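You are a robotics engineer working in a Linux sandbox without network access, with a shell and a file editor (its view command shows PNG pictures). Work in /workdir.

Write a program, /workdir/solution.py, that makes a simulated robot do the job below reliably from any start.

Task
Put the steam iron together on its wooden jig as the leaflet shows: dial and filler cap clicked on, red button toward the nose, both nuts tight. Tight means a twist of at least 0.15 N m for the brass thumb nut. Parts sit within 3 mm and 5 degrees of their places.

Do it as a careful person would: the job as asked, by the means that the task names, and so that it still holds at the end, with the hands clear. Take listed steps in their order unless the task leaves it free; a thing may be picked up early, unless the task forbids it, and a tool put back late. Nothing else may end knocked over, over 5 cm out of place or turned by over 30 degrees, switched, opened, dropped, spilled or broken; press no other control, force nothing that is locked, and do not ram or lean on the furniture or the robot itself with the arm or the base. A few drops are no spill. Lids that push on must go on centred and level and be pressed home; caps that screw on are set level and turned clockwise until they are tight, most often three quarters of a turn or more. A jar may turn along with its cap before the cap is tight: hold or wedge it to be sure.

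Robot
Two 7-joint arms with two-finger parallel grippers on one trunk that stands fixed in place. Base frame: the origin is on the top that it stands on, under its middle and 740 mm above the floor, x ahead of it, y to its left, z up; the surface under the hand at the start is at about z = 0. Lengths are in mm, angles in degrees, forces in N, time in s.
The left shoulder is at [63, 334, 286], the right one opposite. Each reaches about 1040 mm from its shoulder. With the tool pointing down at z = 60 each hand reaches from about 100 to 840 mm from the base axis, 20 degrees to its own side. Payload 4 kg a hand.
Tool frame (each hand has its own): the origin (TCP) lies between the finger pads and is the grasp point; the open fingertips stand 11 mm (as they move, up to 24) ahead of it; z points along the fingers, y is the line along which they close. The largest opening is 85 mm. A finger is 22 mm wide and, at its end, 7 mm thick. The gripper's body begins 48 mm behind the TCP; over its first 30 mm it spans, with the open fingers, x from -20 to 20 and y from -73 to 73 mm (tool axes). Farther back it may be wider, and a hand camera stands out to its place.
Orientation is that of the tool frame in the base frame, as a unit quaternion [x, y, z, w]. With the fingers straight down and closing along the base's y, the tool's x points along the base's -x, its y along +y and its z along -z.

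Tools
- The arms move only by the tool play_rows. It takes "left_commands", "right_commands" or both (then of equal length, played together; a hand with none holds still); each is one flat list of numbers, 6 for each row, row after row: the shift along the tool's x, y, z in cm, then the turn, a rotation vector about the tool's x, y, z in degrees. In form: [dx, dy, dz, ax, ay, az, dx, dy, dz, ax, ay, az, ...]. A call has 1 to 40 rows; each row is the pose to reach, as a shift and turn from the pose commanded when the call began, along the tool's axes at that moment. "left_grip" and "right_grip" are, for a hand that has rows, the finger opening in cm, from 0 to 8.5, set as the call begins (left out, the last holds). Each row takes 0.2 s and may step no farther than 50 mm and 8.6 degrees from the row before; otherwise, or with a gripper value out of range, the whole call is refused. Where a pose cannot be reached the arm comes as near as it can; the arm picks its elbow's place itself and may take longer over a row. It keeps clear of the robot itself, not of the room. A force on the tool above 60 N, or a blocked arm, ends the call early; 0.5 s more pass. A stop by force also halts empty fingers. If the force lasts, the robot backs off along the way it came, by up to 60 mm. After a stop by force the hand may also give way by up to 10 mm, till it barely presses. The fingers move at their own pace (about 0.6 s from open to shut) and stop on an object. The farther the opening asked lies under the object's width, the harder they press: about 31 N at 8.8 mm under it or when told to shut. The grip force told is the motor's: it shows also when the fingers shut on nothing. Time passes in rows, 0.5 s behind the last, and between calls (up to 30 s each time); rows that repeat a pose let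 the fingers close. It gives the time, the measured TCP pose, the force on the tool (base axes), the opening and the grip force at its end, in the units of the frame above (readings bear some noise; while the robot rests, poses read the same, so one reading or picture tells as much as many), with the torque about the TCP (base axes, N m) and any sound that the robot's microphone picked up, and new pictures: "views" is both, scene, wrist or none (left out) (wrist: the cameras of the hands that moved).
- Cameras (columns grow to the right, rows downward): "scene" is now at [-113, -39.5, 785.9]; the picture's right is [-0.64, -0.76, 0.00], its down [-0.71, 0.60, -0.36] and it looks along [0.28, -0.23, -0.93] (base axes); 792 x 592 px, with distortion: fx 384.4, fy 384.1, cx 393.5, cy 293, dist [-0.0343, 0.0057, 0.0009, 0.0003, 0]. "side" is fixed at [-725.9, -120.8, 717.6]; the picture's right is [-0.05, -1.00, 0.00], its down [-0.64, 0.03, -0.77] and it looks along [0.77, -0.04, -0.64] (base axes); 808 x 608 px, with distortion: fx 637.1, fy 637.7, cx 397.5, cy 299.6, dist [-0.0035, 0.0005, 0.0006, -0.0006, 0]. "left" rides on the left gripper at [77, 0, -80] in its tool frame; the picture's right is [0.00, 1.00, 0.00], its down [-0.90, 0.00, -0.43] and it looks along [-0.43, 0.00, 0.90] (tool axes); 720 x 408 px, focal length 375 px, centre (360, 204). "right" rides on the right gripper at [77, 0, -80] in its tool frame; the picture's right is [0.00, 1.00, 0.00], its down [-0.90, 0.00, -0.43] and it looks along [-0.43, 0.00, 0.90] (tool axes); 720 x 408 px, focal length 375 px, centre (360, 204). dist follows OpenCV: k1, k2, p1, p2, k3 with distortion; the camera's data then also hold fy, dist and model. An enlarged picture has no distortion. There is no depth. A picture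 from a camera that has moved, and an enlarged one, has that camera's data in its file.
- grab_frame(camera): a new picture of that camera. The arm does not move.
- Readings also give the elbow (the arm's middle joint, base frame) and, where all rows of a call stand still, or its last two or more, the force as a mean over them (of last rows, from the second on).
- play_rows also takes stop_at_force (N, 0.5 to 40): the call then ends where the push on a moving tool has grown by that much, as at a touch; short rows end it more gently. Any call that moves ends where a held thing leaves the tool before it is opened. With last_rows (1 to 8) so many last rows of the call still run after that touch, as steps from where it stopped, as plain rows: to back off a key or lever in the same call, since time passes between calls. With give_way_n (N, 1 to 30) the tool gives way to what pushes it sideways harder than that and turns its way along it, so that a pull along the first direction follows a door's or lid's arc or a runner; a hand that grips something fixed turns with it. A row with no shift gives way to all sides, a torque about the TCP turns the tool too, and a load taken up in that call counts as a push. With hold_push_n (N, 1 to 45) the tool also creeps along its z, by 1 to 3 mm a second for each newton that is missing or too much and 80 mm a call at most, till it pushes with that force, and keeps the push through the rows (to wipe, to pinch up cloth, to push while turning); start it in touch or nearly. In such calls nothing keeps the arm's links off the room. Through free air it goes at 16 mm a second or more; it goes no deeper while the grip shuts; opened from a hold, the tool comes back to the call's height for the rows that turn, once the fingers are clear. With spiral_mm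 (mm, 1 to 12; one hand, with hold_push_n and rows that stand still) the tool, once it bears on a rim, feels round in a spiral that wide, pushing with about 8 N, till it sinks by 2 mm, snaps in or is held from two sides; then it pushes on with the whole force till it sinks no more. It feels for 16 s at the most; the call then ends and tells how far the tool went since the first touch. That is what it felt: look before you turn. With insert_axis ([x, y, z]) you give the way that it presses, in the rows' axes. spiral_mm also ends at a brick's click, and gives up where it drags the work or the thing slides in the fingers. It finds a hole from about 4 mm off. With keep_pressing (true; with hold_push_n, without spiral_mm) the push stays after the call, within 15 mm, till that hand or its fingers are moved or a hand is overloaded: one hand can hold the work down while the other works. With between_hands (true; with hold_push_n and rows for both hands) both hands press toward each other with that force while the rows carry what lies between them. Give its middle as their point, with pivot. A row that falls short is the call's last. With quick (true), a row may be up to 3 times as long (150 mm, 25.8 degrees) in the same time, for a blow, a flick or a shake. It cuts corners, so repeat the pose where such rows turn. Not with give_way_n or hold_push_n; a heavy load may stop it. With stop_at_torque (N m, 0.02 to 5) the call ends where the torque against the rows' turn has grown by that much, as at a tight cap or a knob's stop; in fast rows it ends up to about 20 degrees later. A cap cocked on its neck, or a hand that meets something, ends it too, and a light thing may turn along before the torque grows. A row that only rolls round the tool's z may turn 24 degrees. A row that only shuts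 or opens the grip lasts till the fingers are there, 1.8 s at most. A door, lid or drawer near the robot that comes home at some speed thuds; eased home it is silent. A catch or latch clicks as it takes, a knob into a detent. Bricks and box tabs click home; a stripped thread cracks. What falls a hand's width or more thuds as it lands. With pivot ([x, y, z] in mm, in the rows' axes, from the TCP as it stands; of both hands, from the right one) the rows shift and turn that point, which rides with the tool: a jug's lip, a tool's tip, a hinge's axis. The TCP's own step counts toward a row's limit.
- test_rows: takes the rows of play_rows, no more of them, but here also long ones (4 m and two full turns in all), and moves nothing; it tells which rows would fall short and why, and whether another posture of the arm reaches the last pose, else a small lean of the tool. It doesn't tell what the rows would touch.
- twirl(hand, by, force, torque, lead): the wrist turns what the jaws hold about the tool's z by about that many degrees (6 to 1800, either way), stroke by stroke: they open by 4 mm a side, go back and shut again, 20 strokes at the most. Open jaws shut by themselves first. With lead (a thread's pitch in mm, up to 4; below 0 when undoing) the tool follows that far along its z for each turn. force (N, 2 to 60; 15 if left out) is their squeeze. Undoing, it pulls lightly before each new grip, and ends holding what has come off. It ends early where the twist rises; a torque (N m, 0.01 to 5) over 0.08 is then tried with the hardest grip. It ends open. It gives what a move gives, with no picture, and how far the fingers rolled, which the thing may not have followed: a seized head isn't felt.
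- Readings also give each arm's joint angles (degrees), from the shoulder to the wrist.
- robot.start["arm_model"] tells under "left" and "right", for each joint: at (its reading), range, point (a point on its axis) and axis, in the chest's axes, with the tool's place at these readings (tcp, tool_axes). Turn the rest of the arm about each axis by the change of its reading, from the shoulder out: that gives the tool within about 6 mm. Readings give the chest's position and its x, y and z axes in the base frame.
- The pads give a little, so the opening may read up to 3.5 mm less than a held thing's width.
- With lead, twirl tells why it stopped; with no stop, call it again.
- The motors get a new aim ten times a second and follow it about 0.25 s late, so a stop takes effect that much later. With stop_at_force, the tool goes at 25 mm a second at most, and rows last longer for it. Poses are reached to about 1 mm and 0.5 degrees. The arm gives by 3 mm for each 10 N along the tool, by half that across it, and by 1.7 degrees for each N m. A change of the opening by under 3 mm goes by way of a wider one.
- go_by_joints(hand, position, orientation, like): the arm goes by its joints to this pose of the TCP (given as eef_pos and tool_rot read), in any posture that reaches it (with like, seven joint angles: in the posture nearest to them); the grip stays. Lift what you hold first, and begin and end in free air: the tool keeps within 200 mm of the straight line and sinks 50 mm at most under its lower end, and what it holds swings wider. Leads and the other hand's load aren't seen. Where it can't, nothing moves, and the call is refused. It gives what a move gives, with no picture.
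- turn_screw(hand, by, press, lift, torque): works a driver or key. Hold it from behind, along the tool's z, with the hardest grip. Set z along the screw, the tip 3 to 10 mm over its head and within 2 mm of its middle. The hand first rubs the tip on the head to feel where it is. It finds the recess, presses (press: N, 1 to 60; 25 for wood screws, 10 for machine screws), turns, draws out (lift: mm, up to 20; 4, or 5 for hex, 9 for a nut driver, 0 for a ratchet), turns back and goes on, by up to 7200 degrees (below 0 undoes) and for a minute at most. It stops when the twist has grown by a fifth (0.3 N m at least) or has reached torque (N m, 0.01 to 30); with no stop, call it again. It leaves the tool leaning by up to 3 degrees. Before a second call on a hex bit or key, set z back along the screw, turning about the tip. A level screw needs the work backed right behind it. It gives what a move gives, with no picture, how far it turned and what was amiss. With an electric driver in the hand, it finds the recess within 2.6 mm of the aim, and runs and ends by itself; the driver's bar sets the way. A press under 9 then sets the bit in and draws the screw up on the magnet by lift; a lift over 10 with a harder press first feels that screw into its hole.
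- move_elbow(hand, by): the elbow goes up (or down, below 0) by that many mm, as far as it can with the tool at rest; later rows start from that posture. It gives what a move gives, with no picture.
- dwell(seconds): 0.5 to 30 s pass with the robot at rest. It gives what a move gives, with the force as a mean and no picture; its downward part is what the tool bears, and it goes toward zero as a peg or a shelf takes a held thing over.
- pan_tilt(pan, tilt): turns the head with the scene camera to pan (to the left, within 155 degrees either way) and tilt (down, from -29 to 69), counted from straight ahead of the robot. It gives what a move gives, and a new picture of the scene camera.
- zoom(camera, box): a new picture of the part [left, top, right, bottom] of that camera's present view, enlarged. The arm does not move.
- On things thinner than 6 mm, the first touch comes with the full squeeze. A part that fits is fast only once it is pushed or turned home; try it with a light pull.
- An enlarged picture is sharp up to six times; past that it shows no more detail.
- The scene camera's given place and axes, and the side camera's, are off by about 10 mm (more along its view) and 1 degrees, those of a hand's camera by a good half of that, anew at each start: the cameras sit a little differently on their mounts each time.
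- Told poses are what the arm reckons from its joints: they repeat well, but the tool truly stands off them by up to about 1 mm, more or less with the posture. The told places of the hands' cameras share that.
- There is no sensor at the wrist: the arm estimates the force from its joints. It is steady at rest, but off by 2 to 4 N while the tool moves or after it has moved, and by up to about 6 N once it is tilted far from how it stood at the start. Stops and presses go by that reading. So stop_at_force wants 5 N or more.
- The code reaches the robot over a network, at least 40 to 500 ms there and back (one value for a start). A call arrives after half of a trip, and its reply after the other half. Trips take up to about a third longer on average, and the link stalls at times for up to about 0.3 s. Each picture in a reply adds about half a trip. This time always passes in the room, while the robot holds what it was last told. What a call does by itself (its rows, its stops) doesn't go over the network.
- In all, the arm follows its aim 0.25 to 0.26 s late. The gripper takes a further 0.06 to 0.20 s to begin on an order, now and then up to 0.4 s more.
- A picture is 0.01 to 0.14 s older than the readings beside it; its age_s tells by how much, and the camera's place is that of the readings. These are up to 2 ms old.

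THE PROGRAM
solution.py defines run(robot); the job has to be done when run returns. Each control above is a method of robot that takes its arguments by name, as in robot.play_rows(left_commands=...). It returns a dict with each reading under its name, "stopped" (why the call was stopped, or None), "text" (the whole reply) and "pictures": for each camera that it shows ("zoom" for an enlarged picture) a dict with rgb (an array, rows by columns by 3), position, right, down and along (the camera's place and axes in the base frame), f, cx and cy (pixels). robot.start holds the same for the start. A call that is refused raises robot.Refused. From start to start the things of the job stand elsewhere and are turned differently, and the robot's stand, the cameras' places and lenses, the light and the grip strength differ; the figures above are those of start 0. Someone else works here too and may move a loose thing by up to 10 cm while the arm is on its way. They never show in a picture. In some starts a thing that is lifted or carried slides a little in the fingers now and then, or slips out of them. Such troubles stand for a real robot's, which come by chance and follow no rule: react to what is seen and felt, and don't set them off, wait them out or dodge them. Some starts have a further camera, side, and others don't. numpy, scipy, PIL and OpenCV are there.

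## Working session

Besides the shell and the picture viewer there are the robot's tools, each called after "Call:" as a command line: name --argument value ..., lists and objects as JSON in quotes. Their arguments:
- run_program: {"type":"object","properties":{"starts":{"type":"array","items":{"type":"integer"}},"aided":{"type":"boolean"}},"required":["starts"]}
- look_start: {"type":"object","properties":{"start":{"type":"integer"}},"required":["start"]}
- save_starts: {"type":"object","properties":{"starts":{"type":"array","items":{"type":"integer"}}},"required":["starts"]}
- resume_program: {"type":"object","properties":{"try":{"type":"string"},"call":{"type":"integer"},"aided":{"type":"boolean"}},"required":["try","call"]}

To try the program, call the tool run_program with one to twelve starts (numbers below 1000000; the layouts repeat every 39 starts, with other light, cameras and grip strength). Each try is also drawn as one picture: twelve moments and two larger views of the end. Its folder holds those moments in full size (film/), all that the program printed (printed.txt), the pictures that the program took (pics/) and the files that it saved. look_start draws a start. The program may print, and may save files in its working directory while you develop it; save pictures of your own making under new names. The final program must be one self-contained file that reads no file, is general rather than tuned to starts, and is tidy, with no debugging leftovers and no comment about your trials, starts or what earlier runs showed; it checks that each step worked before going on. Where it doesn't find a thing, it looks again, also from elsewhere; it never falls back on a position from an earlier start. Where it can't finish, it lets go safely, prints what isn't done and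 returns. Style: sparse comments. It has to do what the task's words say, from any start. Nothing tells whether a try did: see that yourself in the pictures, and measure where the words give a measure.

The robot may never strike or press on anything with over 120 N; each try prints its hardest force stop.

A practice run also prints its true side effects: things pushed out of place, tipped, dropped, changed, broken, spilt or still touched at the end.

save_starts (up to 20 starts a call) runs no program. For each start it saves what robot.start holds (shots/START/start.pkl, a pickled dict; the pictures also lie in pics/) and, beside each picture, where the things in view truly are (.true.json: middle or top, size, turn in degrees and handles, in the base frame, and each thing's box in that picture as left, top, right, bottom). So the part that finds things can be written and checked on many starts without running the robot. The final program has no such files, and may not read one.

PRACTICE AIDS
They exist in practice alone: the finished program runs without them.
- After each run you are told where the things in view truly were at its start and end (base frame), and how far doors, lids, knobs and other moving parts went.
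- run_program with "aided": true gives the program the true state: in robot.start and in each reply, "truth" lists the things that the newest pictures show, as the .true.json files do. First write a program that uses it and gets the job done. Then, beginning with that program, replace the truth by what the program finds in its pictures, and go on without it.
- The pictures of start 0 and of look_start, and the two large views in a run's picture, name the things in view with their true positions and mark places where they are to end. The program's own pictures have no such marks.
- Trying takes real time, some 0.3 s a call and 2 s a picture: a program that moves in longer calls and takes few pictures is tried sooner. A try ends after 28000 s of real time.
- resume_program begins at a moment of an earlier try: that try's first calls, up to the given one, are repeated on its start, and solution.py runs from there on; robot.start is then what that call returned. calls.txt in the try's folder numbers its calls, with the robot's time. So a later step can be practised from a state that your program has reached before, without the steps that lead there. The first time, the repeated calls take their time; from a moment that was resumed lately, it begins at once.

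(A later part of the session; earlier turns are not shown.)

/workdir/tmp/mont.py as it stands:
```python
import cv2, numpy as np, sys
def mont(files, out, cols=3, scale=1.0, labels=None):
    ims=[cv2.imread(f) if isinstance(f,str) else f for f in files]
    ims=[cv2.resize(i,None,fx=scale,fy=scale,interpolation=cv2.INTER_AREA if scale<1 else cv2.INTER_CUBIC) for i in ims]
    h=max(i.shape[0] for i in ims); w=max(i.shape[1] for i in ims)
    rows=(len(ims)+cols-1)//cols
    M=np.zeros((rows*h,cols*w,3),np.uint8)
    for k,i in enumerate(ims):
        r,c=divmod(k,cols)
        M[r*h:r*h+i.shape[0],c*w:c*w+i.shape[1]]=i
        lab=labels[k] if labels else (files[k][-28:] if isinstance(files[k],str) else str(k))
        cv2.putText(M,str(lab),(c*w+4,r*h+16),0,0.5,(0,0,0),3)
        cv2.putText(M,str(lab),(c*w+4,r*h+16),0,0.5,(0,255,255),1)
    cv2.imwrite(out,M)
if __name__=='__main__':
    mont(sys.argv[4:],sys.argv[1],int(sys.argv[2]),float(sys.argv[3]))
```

```bash
cd /workdir && cat src/h_choose.py dev/hooks.py dev/main.py tmp/build.sh tmp/ed.py
```

```text
# ---------------------------------------------------------------- choosing how to take a part

Plan = namedtuple("Plan", "cost purpose hand thing grip posture opening shift", defaults=[None])


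class Planner:
    """A part goes straight to its seat if it can; else it is laid down elsewhere first, or towed out of a corner."""

    def __init__(self, bench, name):
        self.bench, self.name, self.kind = bench, name, kind_of(name)
        self.sizes = GRIPS[self.kind]
        self.costs, self.grips = grips(self.kind, SPOTS[self.kind])
        self.at_seat = {}
        for hand in bench.hands():
            cost = self.over_seat(hand, self.grips)[0]
            if self.kind in ROUND:
                cost = np.tile(cost.reshape(-1, len(PITCHES)).min(axis=0), len(SPOTS[self.kind]))
            self.at_seat[hand] = cost

    def over_seat(self, hand, grips):
        clear = 10 if self.kind == "shield" else 0
        tools = raised(self.bench.seat(self.name) @ grips, clear)
        return self.bench.space(hand).postures(tools, (self.sizes.rise - clear) * EZ, self.sizes.width + 14)

    def on_table(self, hand, thing, tools, opening=None):
        shifts = self.sizes.retreat * way_out(tools)
        cost, _, Q = self.bench.space(hand, thing).postures(tools, shifts, opening or self.sizes.opening)
        return cost + np.abs(Q - self.bench.rig.joints(hand)).max(axis=1) / 100, Q

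    def plans(self, thing):
        for hand, at_seat in self.at_seat.items():
            cost, Q = self.on_table(hand, thing, thing.T @ self.grips)
            for purpose, total in (("seat", cost + self.costs + at_seat), ("lay", cost + self.costs + 12)):
                k = total.argmin()
                if np.isfinite(total[k]):
                    yield Plan(total[k], purpose, hand, thing, self.grips[k], Q[k], self.sizes.opening)

    def best(self):
        things = [thing for thing in self.bench.loose if thing.kind == self.kind]
        plans = [plan for thing in things for plan in self.plans(thing)]
        plans = plans or [plan for thing in things for plan in self.tows(thing)]
        if not plans:
            raise Trouble(f"the {self.kind} is out of reach")
        return min(plans, key=lambda plan: plan.cost)

    def lying(self, hand, places, without=None):
        """The gap between the part, lying at each of the places, and everything else."""
        space = self.bench.space(hand, without)
        balls = placed(places, load_balls(self.kind, np.eye(4)))
        gap = np.minimum(space.from_solids(balls, table=False), space.from_balls(balls, np.r_[space.balls, space.arm.stand]))
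        return np.minimum(gap, self.bench.inside(balls[..., :2]).min(axis=1))

    def tows(self, thing):
        """A rough hold is enough to slide a part over the table to where a good one fits."""
        costs, rough = grips(self.kind, SPOTS[self.kind], *ROUGH[self.kind])
        if self.kind == "shield":
            costs, rough = map(np.concatenate, zip((costs, rough), grips("shield", HEEL)))
        opening = min(self.sizes.opening + (-6 if self.kind in ROUND else 8), 85)
        shifts = np.array([d * flat(0, 0, 0, a)[:3, 0] for d in (60, 110, 170, 230) for a in range(0, 360, 30)])
        passed = np.array([shifted(thing.T, share * shift) for shift in shifts for share in (0.2, 0.4, 0.6, 0.8, 1)])
        gaps = self.lying(HANDS[0], passed, thing).reshape(-1, 5).min(axis=1)
        shifts, gaps = shifts[gaps > -3], gaps[gaps > -3]
        gains = np.array([self.cost_at(thing, shifted(thing.T, shift)) for shift in shifts])
        gains = gains / 3 - np.minimum(gaps, 30) / 10 + norm(shifts, axis=1) / 100
        for hand in self.at_seat if len(shifts) else ():
            cost, Q = self.on_table(hand, thing, thing.T @ rough, opening)
            for k in np.argsort(cost + costs)[:6]:
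                tools = np.tile(raised(thing.T @ rough[k], 9), (len(shifts), 1, 1))
                total = cost[k] + costs[k] + gains + self.bench.space(hand, thing).postures(tools, shifts, opening)[0]
                if np.isfinite(total.min()):
                    yield Plan(total.min(), "tow", hand, thing, rough[k], Q[k], opening, shifts[total.argmin()])

    def strain(self, hand, xy):
        return ((norm(xy - self.bench.rig.arms[hand].shoulder[:2], axis=-1) - 480) / 220) ** 4

    def cost_at(self, thing, T):
        """What it would cost to take the thing from another place."""
        lay, thing.T = thing.T, T
        costs = [plan.cost for plan in self.plans(thing)]
        thing.T = lay
        return min(costs, default=50 + min(self.strain(hand, T[:2, 3]) for hand in self.at_seat))

    def resting_place(self, hand, held):
        """A free place to lay the part down, from which it can go straight to its seat. `held` is its pose in the tool."""
        low, high = self.bench.area.min(axis=0), self.bench.area.max(axis=0)
        grid = np.mgrid[low[0]:high[0]:45, low[1]:high[1]:45].reshape(2, -1).T
        placer = min(self.at_seat, key=lambda h: (self.at_seat[h] + self.costs).min())
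        strain = self.strain(hand, grid) + self.strain(placer, grid)
        order = np.argsort(strain)[:150]
        places = np.array([flat(x, y, 0, yaw) for x, y in grid[order] for yaw in range(0, 360, 30)])
        gaps = self.lying(hand, places)
        cost = np.repeat(strain[order], 12) - np.minimum(gaps, 70) / 15 + np.where(gaps > 20, 0, np.inf)
        order = np.argsort(cost)[:200]
        tools = places[order] @ inv(held)
        laying, _, Q = self.bench.space(hand).postures(tools, self.sizes.retreat * way_out(tools), self.sizes.opening)
        cost = cost[order] + laying + np.abs(Q - self.bench.rig.joints(hand)).max(axis=1) / 100
        best = (np.inf, None, None)
        for k in np.argsort(cost)[:min(25, np.isfinite(cost).sum())]:
            onward = self.cost_at(Thing(self.kind, None), places[order[k]])
            best = min(best, (cost[k] + onward, places[order[k]], Q[k]), key=lambda option: option[0])
            if onward < (self.at_seat[placer] + self.costs).min() + 3:
                break
        if best[1] is None:
            raise Trouble(f"there is no room to lay the {self.kind} down")
        return best[1:]

import pickle, time
np.set_printoptions(precision=2, suppress=True, linewidth=190)
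NAMES={'sole plate':'plate','cream heat shield':'shield','green water tank':'tank','grey handle':'handle','black heat dial':'dial','yellow filler cap':'cap','brass thumb nut':'nut','leaflet':'leaflet'}
DBG={'n':0,'truth':[],'verbose':0}
def log(*a): print(f"[{DBG['n']}]",*a)
import re
def short(t):
    t=str(t)
    t=re.sub(r"(left|right) joints allow a turn about the tool's z of: \[.*?\]",'',t)
    t=t.replace('the force on the tool changed by as much as was asked','FORCE').replace("the commanded pose now lies on the row's line, as far along as the tool got",'').replace(' (right hand)','').replace(' (left hand)','').replace('stopped in row','row')
    return t[:420]
def trace(rig,name,a,r):
    DBG['n']+=1
    if 'truth' in r: DBG['truth']=r['truth']
    ex=[l for l in r['text'].split('\n') if l.strip() and not l.startswith(('left_','right_','chest','head','clock','truth'))]
    h=a.get('hand') or ('left' if 'left_commands' in a else 'right' if 'right_commands' in a else None)
    if name=='go_by_joints':
        d=np.abs(rig.joints(h)-a['like']).max()
        if d>6: log('  posture off',h,rig.joints(h)-a['like'])
        ex=ex[1:]
    if not h and any('hear' in l for l in ex): log(' >',name,short(' / '.join(l for l in ex if 'hear' in l)))
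    if h and (r['stopped'] or DBG['verbose'] and name!='go_by_joints' or any('sound' in l or 'hear' in l for l in ex)):
        log(' >',name,{k:v for k,v in a.items() if 'commands' not in k and k not in('position','like','orientation')},'t',r.get('clock'),rig.read(h,'eef_pos'),'F',rig.read(h,'force'),'w',rig.opening(h),rig.read(h,'finger_force'),'|',short(r['stopped']),'|',short(' / '.join(ex)))
def truth(kind,T,top=False):
    c=[t for t in DBG['truth'] if NAMES.get(t['name'])==kind]
    if c:
        t=min(c,key=lambda t:norm(T[:2,3]-t['centre'][:2])); print('      TRUE',t['centre'][:2],t['yaw'],t['tilt'],t.get('foot_top_z'),'est',T[:3,3],round(yaw_of(T),1),round(lean_of(T),1))
def report(b,s):
    log('note',s.camera,' '.join(f'{t.kind[:2]}({t.T[0,3]:.0f},{t.T[1,3]:.0f}'+('' if t.kind in ROUND else f',{yaw_of(t.T):.0f}')+f'|{t.trust:.2f})' for t in sorted(b.loose,key=lambda t:t.kind)),'MISSING '+' '.join(b.missing()) if b.missing() else '')
def snap(name,sight,items,s=1):
    img=cv2.resize(sight.rgb[...,::-1],None,fx=s,fy=s,interpolation=cv2.INTER_CUBIC)
    for (shape,T),col in zip(items,[(255,0,255),(0,255,0),(0,0,255),(255,255,0),(255,0,0),(0,255,255)]*3):
        i=shape.seen_from(inv(T)[:3,3]); P=apply(T,shape.points[i]); ok=sight.in_sight(P)
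        for u in (sight.pixels(P[ok])+.5)*s-.5: cv2.circle(img,(int(u[0]*16),int(u[1]*16)),12,col,-1,cv2.LINE_AA,4)
    cv2.imwrite(f"d{DBG['n']:03d}_{name}.jpg",img,[1,92])

def run(robot):
    import io,sys,traceback,time
    out=sys.stdout; sys.stdout=f=open('log.txt','w',buffering=1); t0=time.time()
    j=Job(robot)
    try: j.run()
    except Exception: traceback.print_exc(file=f)
    sys.stdout=out; L=open('log.txt').read().split('\n')
    print(' '.join(l[:110] for l in L if l.startswith(('Setback','Not done','The iron')) or 'Error' in l)[-500:],f'{time.time()-t0:.0f}s')
#!/bin/bash
# build.sh [dev extra files...]: dev build when given "dev"
cd /workdir
if [ "$1" = dev ]; then shift; cat src/*.py dev/hooks.py "$@" > solution.py
else cat src/*.py | grep -v '#dbg' > solution.py; fi
python -c "import ast;ast.parse(open('solution.py').read())" && wc -l solution.py
python -m pyflakes solution.py 2>/dev/null | head
def sub(f,a,b,n=1):
    f='/workdir/'+f; s=open(f).read(); assert a in s,(f,a); open(f,'w').write(s.replace(a,b) if n==0 else s.replace(a,b,n))
def cut(f,a,b,new):
    f='/workdir/'+f; s=open(f).read(); i=s.index(a); j=s.index(b,i) if b else len(s); open(f,'w').write(s[:i]+new+s[j:])
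```

```bash
cd /workdir && grep -n "" runs/012_start28/log.txt | sed -n 1,150p | cut -c1-220
```

```text
1:[9] note scene ji(340,-268,-90|0.78) le(702,-268,-87|0.74) MISSING plate shield tank dial cap handle nut
2:[33] calibrated left 5 [ 0.16 -0.03 -3.99 -0.74 -0.11 -0.17] [ 309.67 -261.22] -90.04 0.91 [0.24 0.27 0.07 0.04 0.04 0.03 0.03 0.03 0.03]
3:[52] calibrated right 5 [-2.41  1.69 -8.01 -0.58 -0.24 -0.28] [ 310.12 -259.33] -90.07 0.91 [0.23 0.31 0.07 0.05 0.03 0.02 0.04 0.03 0.03]
4:[56] head [-12.09   7.78  -4.23] [-1.12  0.26  0.13] 0.95
5:[58]    hole 0.99 [ 472.65 -238.4 ]
6:[59]    hole 0.22 [ 447.5  -356.85]
7:[60]    hole 0.24 [ 513.73 -339.95]
8:[60] note scene ca(473,-239|0.76) di(469,-490|0.72) ha(477,-584,-177|0.68) le(662,-252,-87|0.74) nu(448,-358|0.75) nu(514,-341|0.73) pl(189,173,163|0.74) ta(448,125,110|0.71) MISSING shield
9:[62]    hole 0.99 [ 474.67 -236.68]
10:[62] note scene ca(475,-237|0.75) di(472,-489|0.71) ha(480,-583,-177|0.69) le(665,-250,-87|0.78) nu(448,-358|0.72) nu(514,-341|0.71) pl(189,173,163|0.71) ta(449,128,110|0.75) MISSING shield
11:[63] peer [ 137.88 -498.18    8.  ] 59
12:[64]   posture off right [ 9.21 -0.4   9.39  0.24 -0.03  0.04  0.16]
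13:[66] note right ca(475,-237|0.72) di(471,-491|1.00) ha(480,-583,-177|0.67) le(665,-250,-87|0.75) nu(448,-358|0.70) nu(514,-341|0.69) pl(189,173,163|0.69) sh(210,-635,-91|0.67) ta(449,128,110|0.72) 
14:[66] plan plate seat right 2.9 [74. 34. -0. 81.  0. 66. 89.] None
15:[74] note right ca(475,-237|0.70) di(471,-491|0.95) ha(480,-583,-177|0.65) le(665,-250,-87|0.72) nu(448,-358|0.68) nu(514,-341|0.67) pl(190,174,163|0.69) sh(210,-635,-91|0.65) ta(449,128,110|0.70) 
16:[74] plan plate seat right 1.4 [74. 34. -0. 81.  0. 66. 89.] None
17:[77]   close look [-0.22 -0.29] 0.82
18:      TRUE [189.0, 173.0] 163.0 0 [0.0, 134.0] est [190.14 173.75   0.  ] 163.3 0.0
19:[82]   held plate 0.94 219 [-0.02 -1.35  0.36 -0.01 -0.01 -0.28] start 0
20:      TRUE [190.0, 174.0] 163.0 0 [0.0, 134.0] est [190.42 175.21   0.43] 163.0 0.1
21:[85]   held plate 0.94 215 [ 0.09 -0.04 -0.54 -0.01 -0.32 -0.01] start 0
22:      TRUE [189.0, 174.0] 163.0 0 [165.0, 299.0] est [189.27 175.4  166.05] 163.1 0.1
23:[90]   held plate 0.94 215 [-0.09 -0.01  0.   -0.02  0.13  0.  ] start 0
24:      TRUE [413.0, -258.0] -90.0 0 [160.0, 296.0] est [ 412.44 -258.62  161.59] -90.1 0.2
25:[90]   inspect 1.0 193 [-0.09 -0.38 -0.5   0.05  0.02 -0.07]
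26:[91]   line up 136.46 0.17
27:[97]   held plate 0.91 215 [-0.02 -0.01 -0.07 -0.   -0.09  0.01] start 0
28:      TRUE [311.0, -258.0] -90.0 1 [24.0, 161.0] est [ 309.89 -258.54   26.19] -89.7 0.2
29:[97]   line up 1.05 0.51
30:[102]   held plate 0.91 215 [-0.01 -0.    0.    0.    0.    0.01] start 0
31:      TRUE [310.0, -260.0] -90.0 0 [24.0, 158.0] est [ 309.52 -259.62   24.94] -90.2 0.3
32:[102]   line up 0.77 0.28
33:[104]   held plate 0.91 215 [-0.   -0.01 -0.01 -0.   -0.01  0.01] start 0
34:      TRUE [310.0, -259.0] -90.0 1 [24.0, 160.0] est [ 309.51 -259.61   25.81] -90.2 0.3
35:[104]   line up 0.43 0.31
36:[105]  > play_rows {'stop_at_force': 7} t 190.9 [ 310.6 -246.7   45.5] F [-0.4 -0.5 -5.4] w 40.0 23.6 | row 11: FORCE;  |  / row 11: FORCE; 
37:[106]  > play_rows {'stop_at_force': 7} t 192.4 [ 310.8 -247.2   44.2] F [-0.4 -1.8 -4.6] w 40.0 24.3 | row 4: FORCE;  |  / row 4: FORCE; 
38:[107]   held plate 0.92 215 [ 0.17  0.03 -0.07  0.09 -0.49  0.02] start 0
39:      TRUE [310.0, -260.0] -90.0 0 [12.0, 147.0] est [ 309.64 -259.45   13.24] -90.3 0.4
40:[107]   stage 0 [ 0.21 -0.1   1.74] 0.39
41:[110]   inspect 0.9 902 [-0.24  0.14  0.    0.    0.09  0.01] pl[ 0.35  0.41  1.42  0.18 -0.07 -0.13]
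42:[110] verify plate 0.88 [0.35 0.41 1.42] 0.19 -0.13
43:      TRUE [311.0, -260.0] -90.0 0 [12.0, 146.0] est [ 310.29 -259.35   12.92] -90.3 0.2
44:[110] plan shield seat right 1.3 [-57.  16.  -0. 119.   0.  46. -34.] None
45:[114] note right ca(475,-237|0.68) di(471,-491|0.91) ha(480,-583,-177|0.64) le(665,-250,-87|0.70) nu(448,-358|0.66) nu(514,-341|0.65) sh(210,-635,-91|0.61) ta(449,128,110|0.68) 
46:[114] plan shield seat right 0.6 [-57.  16.  -0. 119.   0.  46. -34.] None
47:[117]   close look [ 0.13 -0.29] 0.99
48:      TRUE [210.0, -635.0] -91.0 0 [0.0, 18.0] est [ 209.34 -635.23    0.  ] -90.8 0.0
49:[122]   held shield 0.99 174 [ 0.39 -1.04  0.5  -0.03  0.01  0.22] start 0
50:      TRUE [209.0, -635.0] -91.0 0 [0.0, 18.0] est [ 207.82 -635.41    0.33] -90.7 0.1
51:[125]   held shield 0.99 173 [-0.   -0.04 -0.25  0.01 -0.09 -0.01] start 0
52:      TRUE [209.0, -635.0] -90.0 0 [129.0, 148.0] est [ 208.18 -635.21  129.81] -90.6 0.2
53:[130]   held shield 0.98 173 [ 0.02 -0.03 -0.01  0.01  0.   -0.02] start 0
54:      TRUE [413.0, -260.0] -90.0 0 [178.0, 197.0] est [ 411.81 -260.49  179.24] -90.2 0.1
55:[130]   inspect 0.9 20 [ 0.02  0.02 -0.51  0.   -0.01  0.06] pl[0.   0.   0.01]
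56:[131]   line up 134.9 0.29
57:[136]   held shield 0.81 174 [ 3.54 -0.1   2.42  0.02 -5.36 -0.02] start 29
58:      TRUE [312.0, -259.0] -89.0 4 [32.0, 68.0] est [ 311.02 -259.78   40.2 ] -90.1 5.4
59:[136]   line up 4.25 5.44
60:[138]   held shield 0.76 171 [-1.67 -0.17 -0.48  0.02  0.4  -0.04] start 29
61:      TRUE [312.0, -258.0] -89.0 2 [42.0, 68.0] est [ 310.74 -257.77   45.87] -90.1 0.6
62:[138]   line up 2.15 0.57
63:[141]   held shield 0.8 168 [-0.09 -0.11 -0.17  0.01  0.07 -0.03] start 29
64:      TRUE [311.0, -259.0] -90.0 1 [43.0, 66.0] est [ 309.87 -259.29   45.25] -90.6 0.1
65:[141]   line up 0.43 0.36
66:[143]   held shield 0.84 175 [-0.27 -0.07 -0.15  0.01  0.24 -0.04] start 29
67:      TRUE [311.0, -260.0] -90.0 1 [26.0, 50.0] est [ 310.09 -259.47   29.29] -90.2 0.3
68:[143]   stage 10 [ 0.13 -0.14 10.37] 0.31
69:[146]   inspect 0.89 867 [-0.28 -0.17 -0.25  0.04  0.06  0.08] pl[0.   0.73 0.13] sh[-0.4   0.99  0.13 -0.11 -0.16  0.11]
70:[146] verify shield 0.85 [-0.4   0.26  0.13] 0.2 -0.02
71:      TRUE [311.0, -259.0] -90.0 0 [18.0, 36.0] est [ 311.09 -258.67   18.8 ] -90.1 0.2
72:[146] plan tank seat left 1.3 [  29.   29.   -0.   98.    0.   53. -139.] None
73:[151] note left ca(475,-237|0.66) di(471,-491|0.86) ha(480,-583,-177|0.62) le(665,-250,-87|0.68) nu(448,-358|0.65) nu(514,-341|0.64) ta(447,122,110|0.75) 
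74:[151] plan tank seat left 0.8 [  30.   29.   -0.   98.    0.   53. -140.] None
75:[154]   close look [-0.35 -0.08] 0.9
76:      TRUE [448.0, 123.0] 110.0 0 [0.0, 37.0] est [446.97 122.1    0.  ] 110.2 0.0
77:[159]   held tank 0.93 163 [ 0.32  0.73  0.27 -0.    0.   -0.26] start 0
78:      TRUE [447.0, 123.0] 110.0 0 [0.0, 37.0] est [446.   122.2    0.46] 110.0 0.1
79:[162]   held tank 0.87 161 [-0.09 -0.01 -0.15 -0.   -0.01  0.  ] start 0
80:      TRUE [446.0, 124.0] 110.0 0 [130.0, 168.0] est [445.52 123.66 131.41] 110.0 0.2
81:[169]   held tank 0.86 170 [-0.06 -0.02  1.8   0.   -2.13 -0.03] start 0
82:      TRUE [245.0, -259.0] -90.0 2 [181.0, 224.0] est [ 244.6  -260.56  184.36] -89.8 1.9
83:[169]   inspect 0.91 327 [1.99 0.71 0.36 0.04 0.02 0.03] pl[-0.02  0.    0.  ] sh[ 0.02 -0.46  0.04]
84:[170]   line up 30.1 2.0
85:[175]   held tank 0.84 170 [ 0.07 -0.02 -0.12  0.    0.06 -0.03] start 0
86:      TRUE [311.0, -258.0] -90.0 0 [154.0, 192.0] est [ 310.89 -260.73  154.9 ] -89.9 0.1
87:[175]   line up 0.66 0.16
88:[177]   held tank 0.86 170 [ 0.34  0.01 -0.15  0.   -0.34 -0.02] start 0
89:      TRUE [312.0, -259.0] -90.0 0 [136.0, 174.0] est [ 311.4  -261.56  136.73] -89.9 0.3
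90:[177]   stage 100 [ 0.66  0.23 99.69] 0.37
91:[178]  > play_rows {'stop_at_force': 7} t 318.4 [ 311.7 -236.   153.7] F [-1.1  0.   2.4] w 58.3 23.4 | row 6: FORCE;  |  / row 6: FORCE; 
92:[179]  > play_rows {'stop_at_force': 7} t 319.6 [ 311.7 -236.3  153.7] F [-1.2 -0.7  2.5] w 58.3 23.5 | row 3: FORCE;  |  / row 3: FORCE; 
93:[180]   held tank 0.94 171 [-1.37  0.04 -0.73  0.    4.78 -0.02] start 0
94:      TRUE [312.0, -258.0] -90.0 5 [117.0, 174.0] est [ 312.06 -261.73  127.46] -90.0 4.5
95:[180]   stage 8 [ 0.82  0.86 90.42] 4.4
96:[182]   held tank 0.9 169 [ 0.02 -0.   -0.08  0.   -0.15 -0.  ] start 0
97:      TRUE [312.0, -259.0] -90.0 5 [151.0, 208.0] est [ 312.33 -262.82  161.32] -90.3 4.5
98:[185]   held tank 0.85 170 [ 0.01  0.02 -0.02  0.   -0.12 -0.  ] start 0
99:      TRUE [245.0, -259.0] -90.0 5 [177.0, 234.0] est [ 245.61 -262.67  187.99] -90.3 4.4
100:[185]   inspect 0.92 318 [0.9  0.15 0.25 0.01 0.01 0.02] pl[ 0.03 -0.01 -0.  ] sh[ 0.02 -0.18 -0.01]
101:[186]   line up 30.89 4.32
102:[190]   held tank 0.9 170 [-0.    0.01  0.03  0.    0.11 -0.01] start 0
103:      TRUE [311.0, -259.0] -90.0 1 [154.0, 193.0] est [ 311.44 -261.54  155.44] -89.9 0.4
104:[190]   line up 0.54 0.28
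105:[192]   held tank 0.89 170 [ 0.03 -0.01 -0.03  0.01 -0.06 -0.  ] start 0
106:      TRUE [311.0, -259.0] -90.0 1 [135.0, 175.0] est [ 311.46 -261.98  136.92] -90.3 0.2
107:[192]   stage 100 [ 0.14  0.15 99.63] 0.05
108:[193]  > play_rows {'stop_at_force': 7} t 340.0 [ 311.3 -239.2  153.6] F [ 0.2 -0.3  1.4] w 58.3 24.0 | row 5: FORCE;  |  / row 5: FORCE; 
109:[194]  > play_rows {'stop_at_force': 7} t 341.2 [ 311.3 -239.2  153.6] F [ 0.3 -0.8  1.5] w 58.3 23.5 | row 3: FORCE;  |  / row 3: FORCE; 
110:[195]   held tank 0.86 167 [ 1.26  0.01  1.11  0.   -5.06 -0.01] start 0
111:      TRUE [311.0, -260.0] -90.0 5 [113.0, 169.0] est [ 311.38 -261.1   123.22] -90.3 5.2
112:[195]   stage 8 [-0.75  0.02 85.93] 5.24
113:[197]   held tank 0.9 170 [-0.15  0.    0.17  0.    0.24 -0.02] start 0
114:      TRUE [312.0, -259.0] -90.0 4 [147.0, 201.0] est [ 312.33 -259.97  155.86] -89.8 4.5
115:[197]   line up 2.61 4.52
116:[201]   held tank 0.9 169 [ 0.87  0.01  0.79  0.   -3.28 -0.01] start 0
117:      TRUE [311.0, -261.0] -90.0 3 [146.0, 197.0] est [ 310.99 -262.02  153.26] -90.3 3.2
118:[201]   line up 0.95 3.34
119:[203]   held tank 0.9 165 [ 0.88  0.01  0.64  0.   -2.85 -0.01] start 0
120:      TRUE [312.0, -261.0] -90.0 3 [147.0, 196.0] est [ 311.86 -262.52  153.36] -89.8 3.0
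121:[203]   line up 1.18 3.07
122:[205]   held tank 0.93 168 [ 0.86  0.01  0.81  0.   -3.19 -0.01] start 0
123:      TRUE [311.0, -261.0] -90.0 3 [147.0, 197.0] est [ 311.32 -262.44  153.48] -89.8 3.1
124:[205]   line up 1.13 3.16
125:[208]   held tank 0.87 169 [ 1.22 -0.    0.85  0.   -3.87  0.  ] start 0
126:      TRUE [312.0, -261.0] -90.0 4 [145.0, 197.0] est [ 311.67 -262.49  152.89] -89.8 3.6
127:[210]   held tank 0.92 170 [ 1.3   0.01  1.16  0.   -5.53  0.01] start 0
128:      TRUE [312.0, -261.0] -90.0 6 [123.0, 184.0] est [ 311.85 -261.31  135.42] -90.0 5.7
129:[210]   stage 100 [-0.53  0.53 98.13] 5.78
130:[212]   held tank 0.93 173 [ 0.21 -0.    0.08  0.   -0.68  0.  ] start 0
131:      TRUE [312.0, -261.0] -90.0 6 [141.0, 203.0] est [ 311.72 -261.27  153.92] -89.9 6.0
132:[212]   line up 4.39 6.09
133:[215]   held tank 0.88 186 [ 1.71  0.    1.69  0.   -7.01  0.  ] start 0
134:      TRUE [312.0, -259.0] -90.0 7 [136.0, 202.0] est [ 312.17 -259.78  151.06] -89.9 6.7
135:[215]   line up 3.14 6.77
136:[219]   held tank 0.88 186 [ 0.25 -0.04 -0.02  0.02 -0.51 -0.02] start 0
137:      TRUE [311.0, -258.0] -90.0 1 [152.0, 194.0] est [ 311.5  -260.28  155.09] -89.9 0.8
138:[219]   line up 0.37 0.77
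139:[224]   held tank 0.88 186 [ 0.02  0.   -0.05  0.01 -0.05 -0.01] start 0
140:      TRUE [311.0, -258.0] -90.0 1 [154.0, 194.0] est [ 310.89 -260.62  155.63] -89.9 0.4
141:[224]   line up 0.97 0.47
142:[229]   held tank 0.87 186 [ 0.01  0.01  0.02  0.01 -0.01 -0.01] start 0
143:      TRUE [311.0, -258.0] -90.0 0 [155.0, 193.0] est [ 311.48 -260.66  156.16] -89.8 0.3
144:[230]  > play_rows {'stop_at_force': 7} t 378.8 [ 311.8 -227.5  181.6] F [-1.8  0.3  2.5] w 58.3 24.1 | row 10: FORCE;  |  / row 10: FORCE; 
145:[231]  > play_rows {'stop_at_force': 7} t 380.9 [ 311.7 -227.2  181.6] F [-1.9  0.2  2.4] w 58.3 23.4 | row 7: FORCE;  |  / row 7: FORCE; 
146:[232]   held tank 0.87 187 [ 0.13  0.    0.06  0.01 -0.45 -0.  ] start 0
147:      TRUE [312.0, -258.0] -90.0 1 [148.0, 187.0] est [ 312.07 -260.66  149.03] -89.8 0.3
148:[232]   stage 100 [ -1.16   0.79 111.74] 0.24
149:[234]   held tank 0.88 187 [-0.02  0.01  0.02  0.01  0.04 -0.  ] start 0
150:      TRUE [312.0, -257.0] -90.0 1 [157.0, 197.0] est [ 311.5  -259.95  158.81] -90.3 0.4
```

```bash
cd /workdir && python tmp/mont.py tmp/m.png 3 0.45 runs/012_start28/d{175,177,180,195,197,201}_held.jpg && ls runs/012_start28/film | head -30 && sed -n 175,205p runs/012_start28/calls.txt | cut -c1-150
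```

```text
00_0s.png
01_24s.png
02_63s.png
03_103s.png
04_145s.png
05_213s.png
06_304s.png
07_424s.png
08_556s.png
09_689s.png
10_808s.png
11_934s.png
175 311.6 s grab_frame
176 316.2 s play_rows
177 316.4 s grab_frame
178 318.4 s play_rows
179 319.6 s play_rows
180 319.7 s grab_frame
181 322.5 s play_rows
182 322.7 s grab_frame
183 324.4 s play_rows
184 326.3 s play_rows
185 326.5 s grab_frame
186 328.5 s play_rows
187 329.6 s play_rows
188 331.8 s play_rows
189 332.9 s play_rows
190 333.1 s grab_frame
191 337.9 s play_rows
192 338.1 s grab_frame
193 340.0 s play_rows
194 341.2 s play_rows
195 341.4 s grab_frame
196 344.2 s play_rows
197 344.4 s grab_frame
198 345.6 s play_rows
199 346.6 s play_rows
200 347.7 s play_rows
201 347.9 s grab_frame
202 349.0 s play_rows
203 349.2 s grab_frame
204 350.4 s play_rows
205 350.6 s grab_frame
```

View /workdir/tmp/m.png

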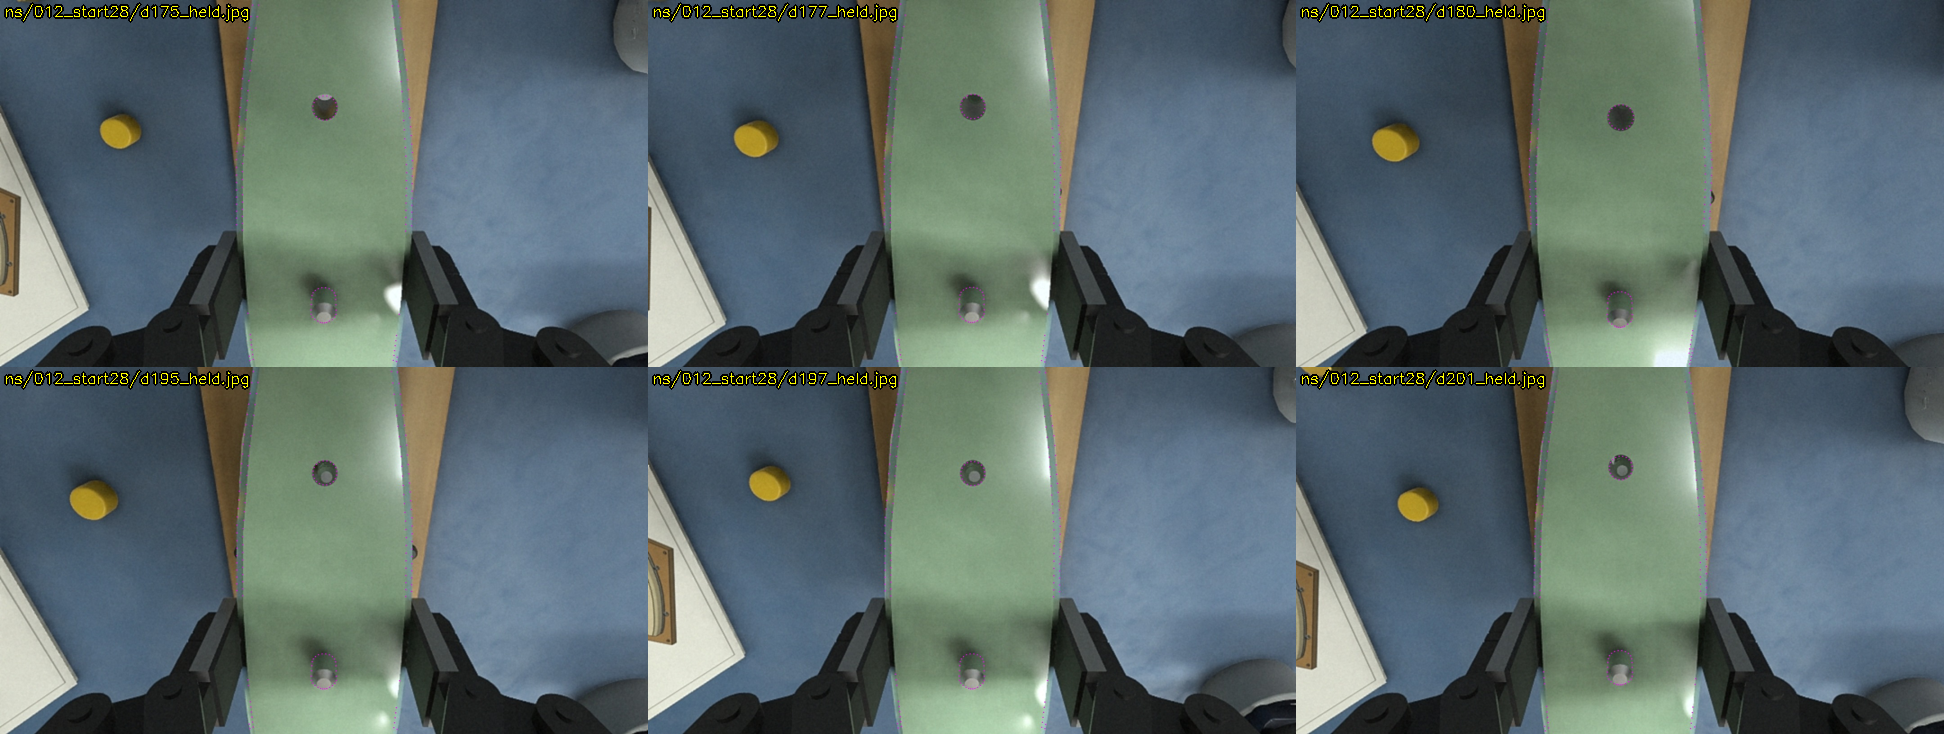

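```bash
cd /workdir && grep -n "" runs/012_start3/log.txt | grep -v "TRUE" | grep -E "stage|Setback|verify|plan|close|twirl|heard|calib|head" | cut -c1-190 | head -150
```

```text
3:[25] calibrated left 5 [-6.53  3.52  1.17  0.14  0.11  1.12] [310.91 241.34] -90.33 0.88 [0.24 0.45 0.09 0.07 0.03 0.03 0.04 0.03 0.03]
4:[43] calibrated right 5 [-1.65  0.98  2.25  0.56 -0.08  0.48] [309.36 238.77] -89.99 0.89 [0.21 0.24 0.07 0.04 0.03 0.02 0.04 0.04 0.03]
5:[48] head [ -3.    -3.14 -11.72] [-0.28  0.45 -0.46] 0.95
12:[55] plan plate seat left 2.9 [-81.   7.  -0. 122.   0.  51.  47.] None
14:[60] plan plate seat left 1.9 [-80.   7.  -0. 122.   0.  51.  47.] None
15:[63]   close look [-0.07  0.09] 0.95
32:[83]   stage 0 [0.54 0.21 1.17] 0.07
34:[86] verify plate 0.85 [-0.11 -0.38  1.19] 0.07 0.05
36:[86] plan shield seat right 0.9 [ 57.  18.  -0. 115.   0.  47. -54.] None
39:[92] plan shield seat right 0.3 [ 58.  19.  -0. 114.   0.  47. -54.] None
40:[95]   close look [-0.38 -0.75] 0.82
55:[116]   stage 10 [-0.18  0.11 10.03] 0.11
57:[119] verify shield 0.88 [-0.73  0.01 -0.29] 0.3 0.06
59:[119] plan tank seat left 2.3 [-33.  24.  -0. 106.   0.  50. 132.] None
62:[126] plan tank seat left 1.7 [-33.  24.  -0. 106.   0.  50. 132.] None
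63:[129]   close look [0.11 0.33] 0.81
81:[149]   stage 100 [  0.27   0.3  109.47] 0.26
95:[161]   stage 100 [ -0.21  -0.03 109.32] 0.32
106:[170]   stage 100 [  1.3    0.29 109.34] 0.3
120:[179]   stage 100 [ -0.6    0.2  109.39] 0.21
131:[188]   stage 100 [ -0.45   1.5  109.5 ] 0.23
142:[195]   stage 100 [  0.32  -1.02 109.23] 0.56
145:Setback: the tank does not go onto its seat.
149:[207] plan tank seat right 0.8 [ 48.  18.  -0. 116.   0.  46.  42.] None
151:[213] plan tank seat right 0.3 [ 48.  18.  -0. 117.   0.  46.  42.] None
152:[216]   close look [-0.57 -0.47] 0.85
156:Setback: the tank does not sit in the fingers as it should.
157:[223] plan tank seat right 0.4 [ 48.  18.  -0. 117.   0.  46.  42.] None
159:[227] plan tank seat right 0.3 [ 48.  18.  -0. 117.   0.  46.  42.] None
160:[230]   close look [-0.5   0.02] 0.85
166:Setback: the tank cannot be put on as it is held.
170:[246] plan tank seat right 0.3 [14. 29. -0. 97.  0. 54. 16.] None
172:[249] plan tank seat right 0.3 [14. 29. -0. 98.  0. 53. 16.] None
173:[252]   close look [-2.69 -0.22] 0.83
188:[272]   stage 100 [ -0.27  -0.55 100.47] 0.25
191:[274]   stage 8 [-0.11 -0.55  5.5 ] 0.89
194:[276]   stage 0 [-0.18 -0.35 -1.49] 0.73
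196:[280] verify tank 0.8 [ 0.27 -0.35  0.25] 0.83 -0.21
198:[280] plan dial seat left 2.4 [-20.  33.  -0.  90.   0.  57. 120.] None
200:[289] plan dial seat left 1.1 [-20.  33.  -0.  89.   0.  57. 120.] None
201:[292]   close look [0.4  0.14] 0.88
222:[322]   stage 1 [-0.   -0.61  1.81] 0.41
223:[323]  > play_rows {'stop_at_force': 9} t 495.0 [309.2 269.4  91.2] F [ 0.5 -0.4 -0.6] w 38.4 41.9 | row 9: FORCE;  |  / heard: snap / row 9: FORCE; 
225:[326] verify dial 0.99 [-0.04  0.18  0.63] 1.07 -0.55
227:[326] plan cap seat left 1.5 [-26.  10.  -0. 127.   0.  42. 106.] None
231:[331] plan cap seat left 1.1 [-26.  10.  -0. 127.   0.  42. 106.] None
232:[334]   close look [ 0.09 -0.15] 0.97
253:[363]   stage 2 [0.05 0.27 2.37] 0.8
256:[367] verify cap 0.98 [-1.24 -0.37 -1.71] 0.24 -0.02
259:[373]  > play_rows {'stop_at_force': 24} t 562.4 [308.2 170.5 104.5] F [1.2 0.5 1.9] w 0.0 32.0 | row 21: FORCE;  |  / heard: snap / row 21: FORCE; 
260:[374] plan handle seat right 0.7 [40. 30. -0. 87.  0. 63. 72.] None
262:[379] plan handle seat right 0.2 [40. 30. -0. 87.  0. 63. 72.] None
263:[382]   close look [0.05 0.03] 0.87
286:[414]   stage 72 [ 0.4   0.14 71.79] 0.25
291:[417]   stage 8 [ 1.26  0.41 65.82] 1.21
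303:[428]   stage 72 [ 0.09 -0.39 72.07] 0.36
306:[430]   stage 8 [-0.35  0.5   8.65] 0.26
309:[432]   stage 0 [-0.3   0.2   0.15] 0.51
311:[436] verify handle 0.83 [-0.47  0.42 -0.39] 0.26 -0.08
313:[436] plan nut seat left 1.9 [-41.  15.  -0. 120.   0.  45. -39.] None
316:[444] plan nut seat left 0.6 [-41.  15.  -0. 121.   0.  44. -40.] None
317:[447]   close look [0.57 4.21] 0.89
335:[468]   stage 21 [ 0.55  0.54 20.37] 0.05
338:[471]   stage 7 [0.25 0.12 7.81] 0.1
340:[474] verify nut 1 0.9 [0.05 0.12 6.05] 0.93 0.16
343:[481]   twirl 720.0 None [-1.42 -0.52 -1.98]
345:[483]   twirl 1440.0 None [-0.82 -0.72 -2.98]
347:[485]   twirl 2160.0 None [-0.52 -0.72 -5.58]
349:[487]  > twirl {'hand': 'left', 'by': 720, 'force': 15, 'torque': 0.3, 'lead': 0.8} t 902.0 [310.7 331.  160.1] F [0.6 0.6 0.4] w 35.0 0.1 | the twist at the wrist rose to the torque ask
350:[487]   twirl 2161.0 the twist at the wrist rose to the torque asked for [-0.42 -0.62 -4.88]
352:[489]  > twirl {'hand': 'left', 'by': 720, 'force': 15, 'torque': 0.3, 'lead': 0.8} t 923.3 [310.4 331.  159.9] F [ 2.9  0.2 -0.1] w 35.0 0.0 | the twist at the wrist rose to the torque 
353:[489]   twirl 2169.0 the twist at the wrist rose to the torque asked for [-0.72 -0.62 -5.08]
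356:[493] verify nut 1 0.89 [ 0.71 -0.53 -0.55] 0.68 0.5
358:[493] plan nut seat right 1.6 [ 79.  45.  -0.  66.   0.  69. -59.] None
362:[503] plan nut seat right 1.3 [ 79.  45.  -0.  66.   0.  69. -59.] None
366:[513] plan nut seat right 1.3 [ 79.  45.  -0.  66.   0.  69. -59.] None
370:[523] plan nut seat right 1.3 [ 79.  45.  -0.  66.   0.  69. -59.] None
374:[533] plan nut seat right 1.3 [ 79.  45.  -0.  66.   0.  69. -59.] None
378:[543] plan nut seat right 1.3 [ 79.  45.  -0.  66.   0.  69. -59.] None
382:[553] plan nut seat right 1.4 [ 79.  46.  -0.  65.   0.  69. -59.] None
386:[563] plan nut seat right 1.3 [ 79.  46.  -0.  65.   0.  69. -59.] None
390:[573] plan nut seat right 1.3 [ 79.  45.  -0.  66.   0.  69. -59.] None
394:[583] plan nut seat right 1.3 [ 79.  45.  -0.  66.   0.  69. -59.] None
396:Setback: the nut could not be approached.
399:[594] plan nut seat right 1.4 [ 79.  46.  -0.  65.   0.  69. -59.] None
403:[604] plan nut seat right 1.3 [ 79.  45.  -0.  66.   0.  69. -59.] None
407:[614] plan nut seat right 1.3 [ 79.  45.  -0.  66.   0.  69. -59.] None
411:[624] plan nut seat right 1.3 [ 79.  45.  -0.  66.   0.  69. -59.] None
415:[634] plan nut seat right 1.3 [ 79.  45.  -0.  66.   0.  69. -59.] None
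419:[644] plan nut seat right 1.3 [ 79.  45.  -0.  66.   0.  69. -59.] None
423:[654] plan nut seat right 1.4 [ 79.  46.  -0.  65.   0.  69. -59.] None
427:[664] plan nut seat right 1.3 [ 79.  45.  -0.  66.   0.  69. -59.] None
431:[674] plan nut seat right 1.3 [ 79.  45.  -0.  66.   0.  69. -59.] None
435:[684] plan nut seat right 1.3 [ 79.  45.  -0.  66.   0.  69. -59.] None
437:Setback: the nut could not be approached.
440:[695] plan nut seat right 1.3 [ 79.  45.  -0.  66.   0.  69. -59.] None
444:[705] plan nut seat right 1.3 [ 79.  46.  -0.  66.   0.  69. -59.] None
448:[715] plan nut seat right 1.3 [ 79.  45.  -0.  66.   0.  69. -59.] None
452:[725] plan nut seat right 1.3 [ 79.  45.  -0.  66.   0.  69. -59.] None
456:[735] plan nut seat right 1.3 [ 79.  45.  -0.  66.   0.  69. -59.] None
460:[745] plan nut seat right 1.3 [ 79.  45.  -0.  66.   0.  69. -59.] None
464:[755] plan nut seat right 1.3 [ 79.  45.  -0.  66.   0.  69. -59.] None
468:[765] plan nut seat right 1.3 [ 79.  45.  -0.  66.   0.  69. -59.] None
472:[775] plan nut seat right 1.3 [ 79.  45.  -0.  66.   0.  69. -59.] None
476:[785] plan nut seat right 1.3 [ 79.  45.  -0.  66.   0.  69. -59.] None
478:Setback: the nut could not be approached.
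481:[796] plan nut seat right 1.3 [ 79.  45.  -0.  66.   0.  69. -59.] None
485:[806] plan nut seat right 1.3 [ 79.  46.  -0.  65.   0.  69. -59.] None
489:[816] plan nut seat right 1.4 [ 79.  46.  -0.  65.   0.  69. -59.] None
493:[826] plan nut seat right 1.3 [ 79.  45.  -0.  66.   0.  69. -59.] None
497:[836] plan nut seat right 1.3 [ 79.  45.  -0.  66.   0.  69. -59.] None
501:[846] plan nut seat right 1.3 [ 79.  45.  -0.  66.   0.  69. -59.] None
505:[856] plan nut seat right 1.3 [ 79.  45.  -0.  66.   0.  69. -59.] None
509:[866] plan nut seat right 1.3 [ 79.  45.  -0.  66.   0.  69. -59.] None
513:[876] plan nut seat right 1.3 [ 79.  45.  -0.  66.   0.  69. -59.] None
517:[886] plan nut seat right 1.3 [ 79.  45.  -0.  66.   0.  69. -59.] None
519:Setback: the nut could not be approached.
522:[897] plan nut seat right 1.3 [ 79.  45.  -0.  66.   0.  69. -59.] None
526:[907] plan nut seat right 1.3 [ 79.  45.  -0.  66.   0.  69. -59.] None
530:[917] plan nut seat right 1.3 [ 79.  45.  -0.  66.   0.  69. -59.] None
534:[927] plan nut seat right 1.3 [ 79.  45.  -0.  66.   0.  69. -59.] None
538:[937] plan nut seat right 1.3 [ 79.  45.  -0.  66.   0.  69. -59.] None
542:[947] plan nut seat right 1.3 [ 79.  46.  -0.  65.   0.  69. -59.] None
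546:[957] plan nut seat right 1.3 [ 79.  45.  -0.  66.   0.  69. -59.] None
550:[967] plan nut seat right 1.3 [ 79.  45.  -0.  66.   0.  69. -59.] None
554:[977] plan nut seat right 1.3 [ 79.  45.  -0.  66.   0.  69. -59.] None
558:[987] plan nut seat right 1.3 [ 79.  45.  -0.  66.   0.  69. -59.] None
560:Setback: the nut could not be approached.
```

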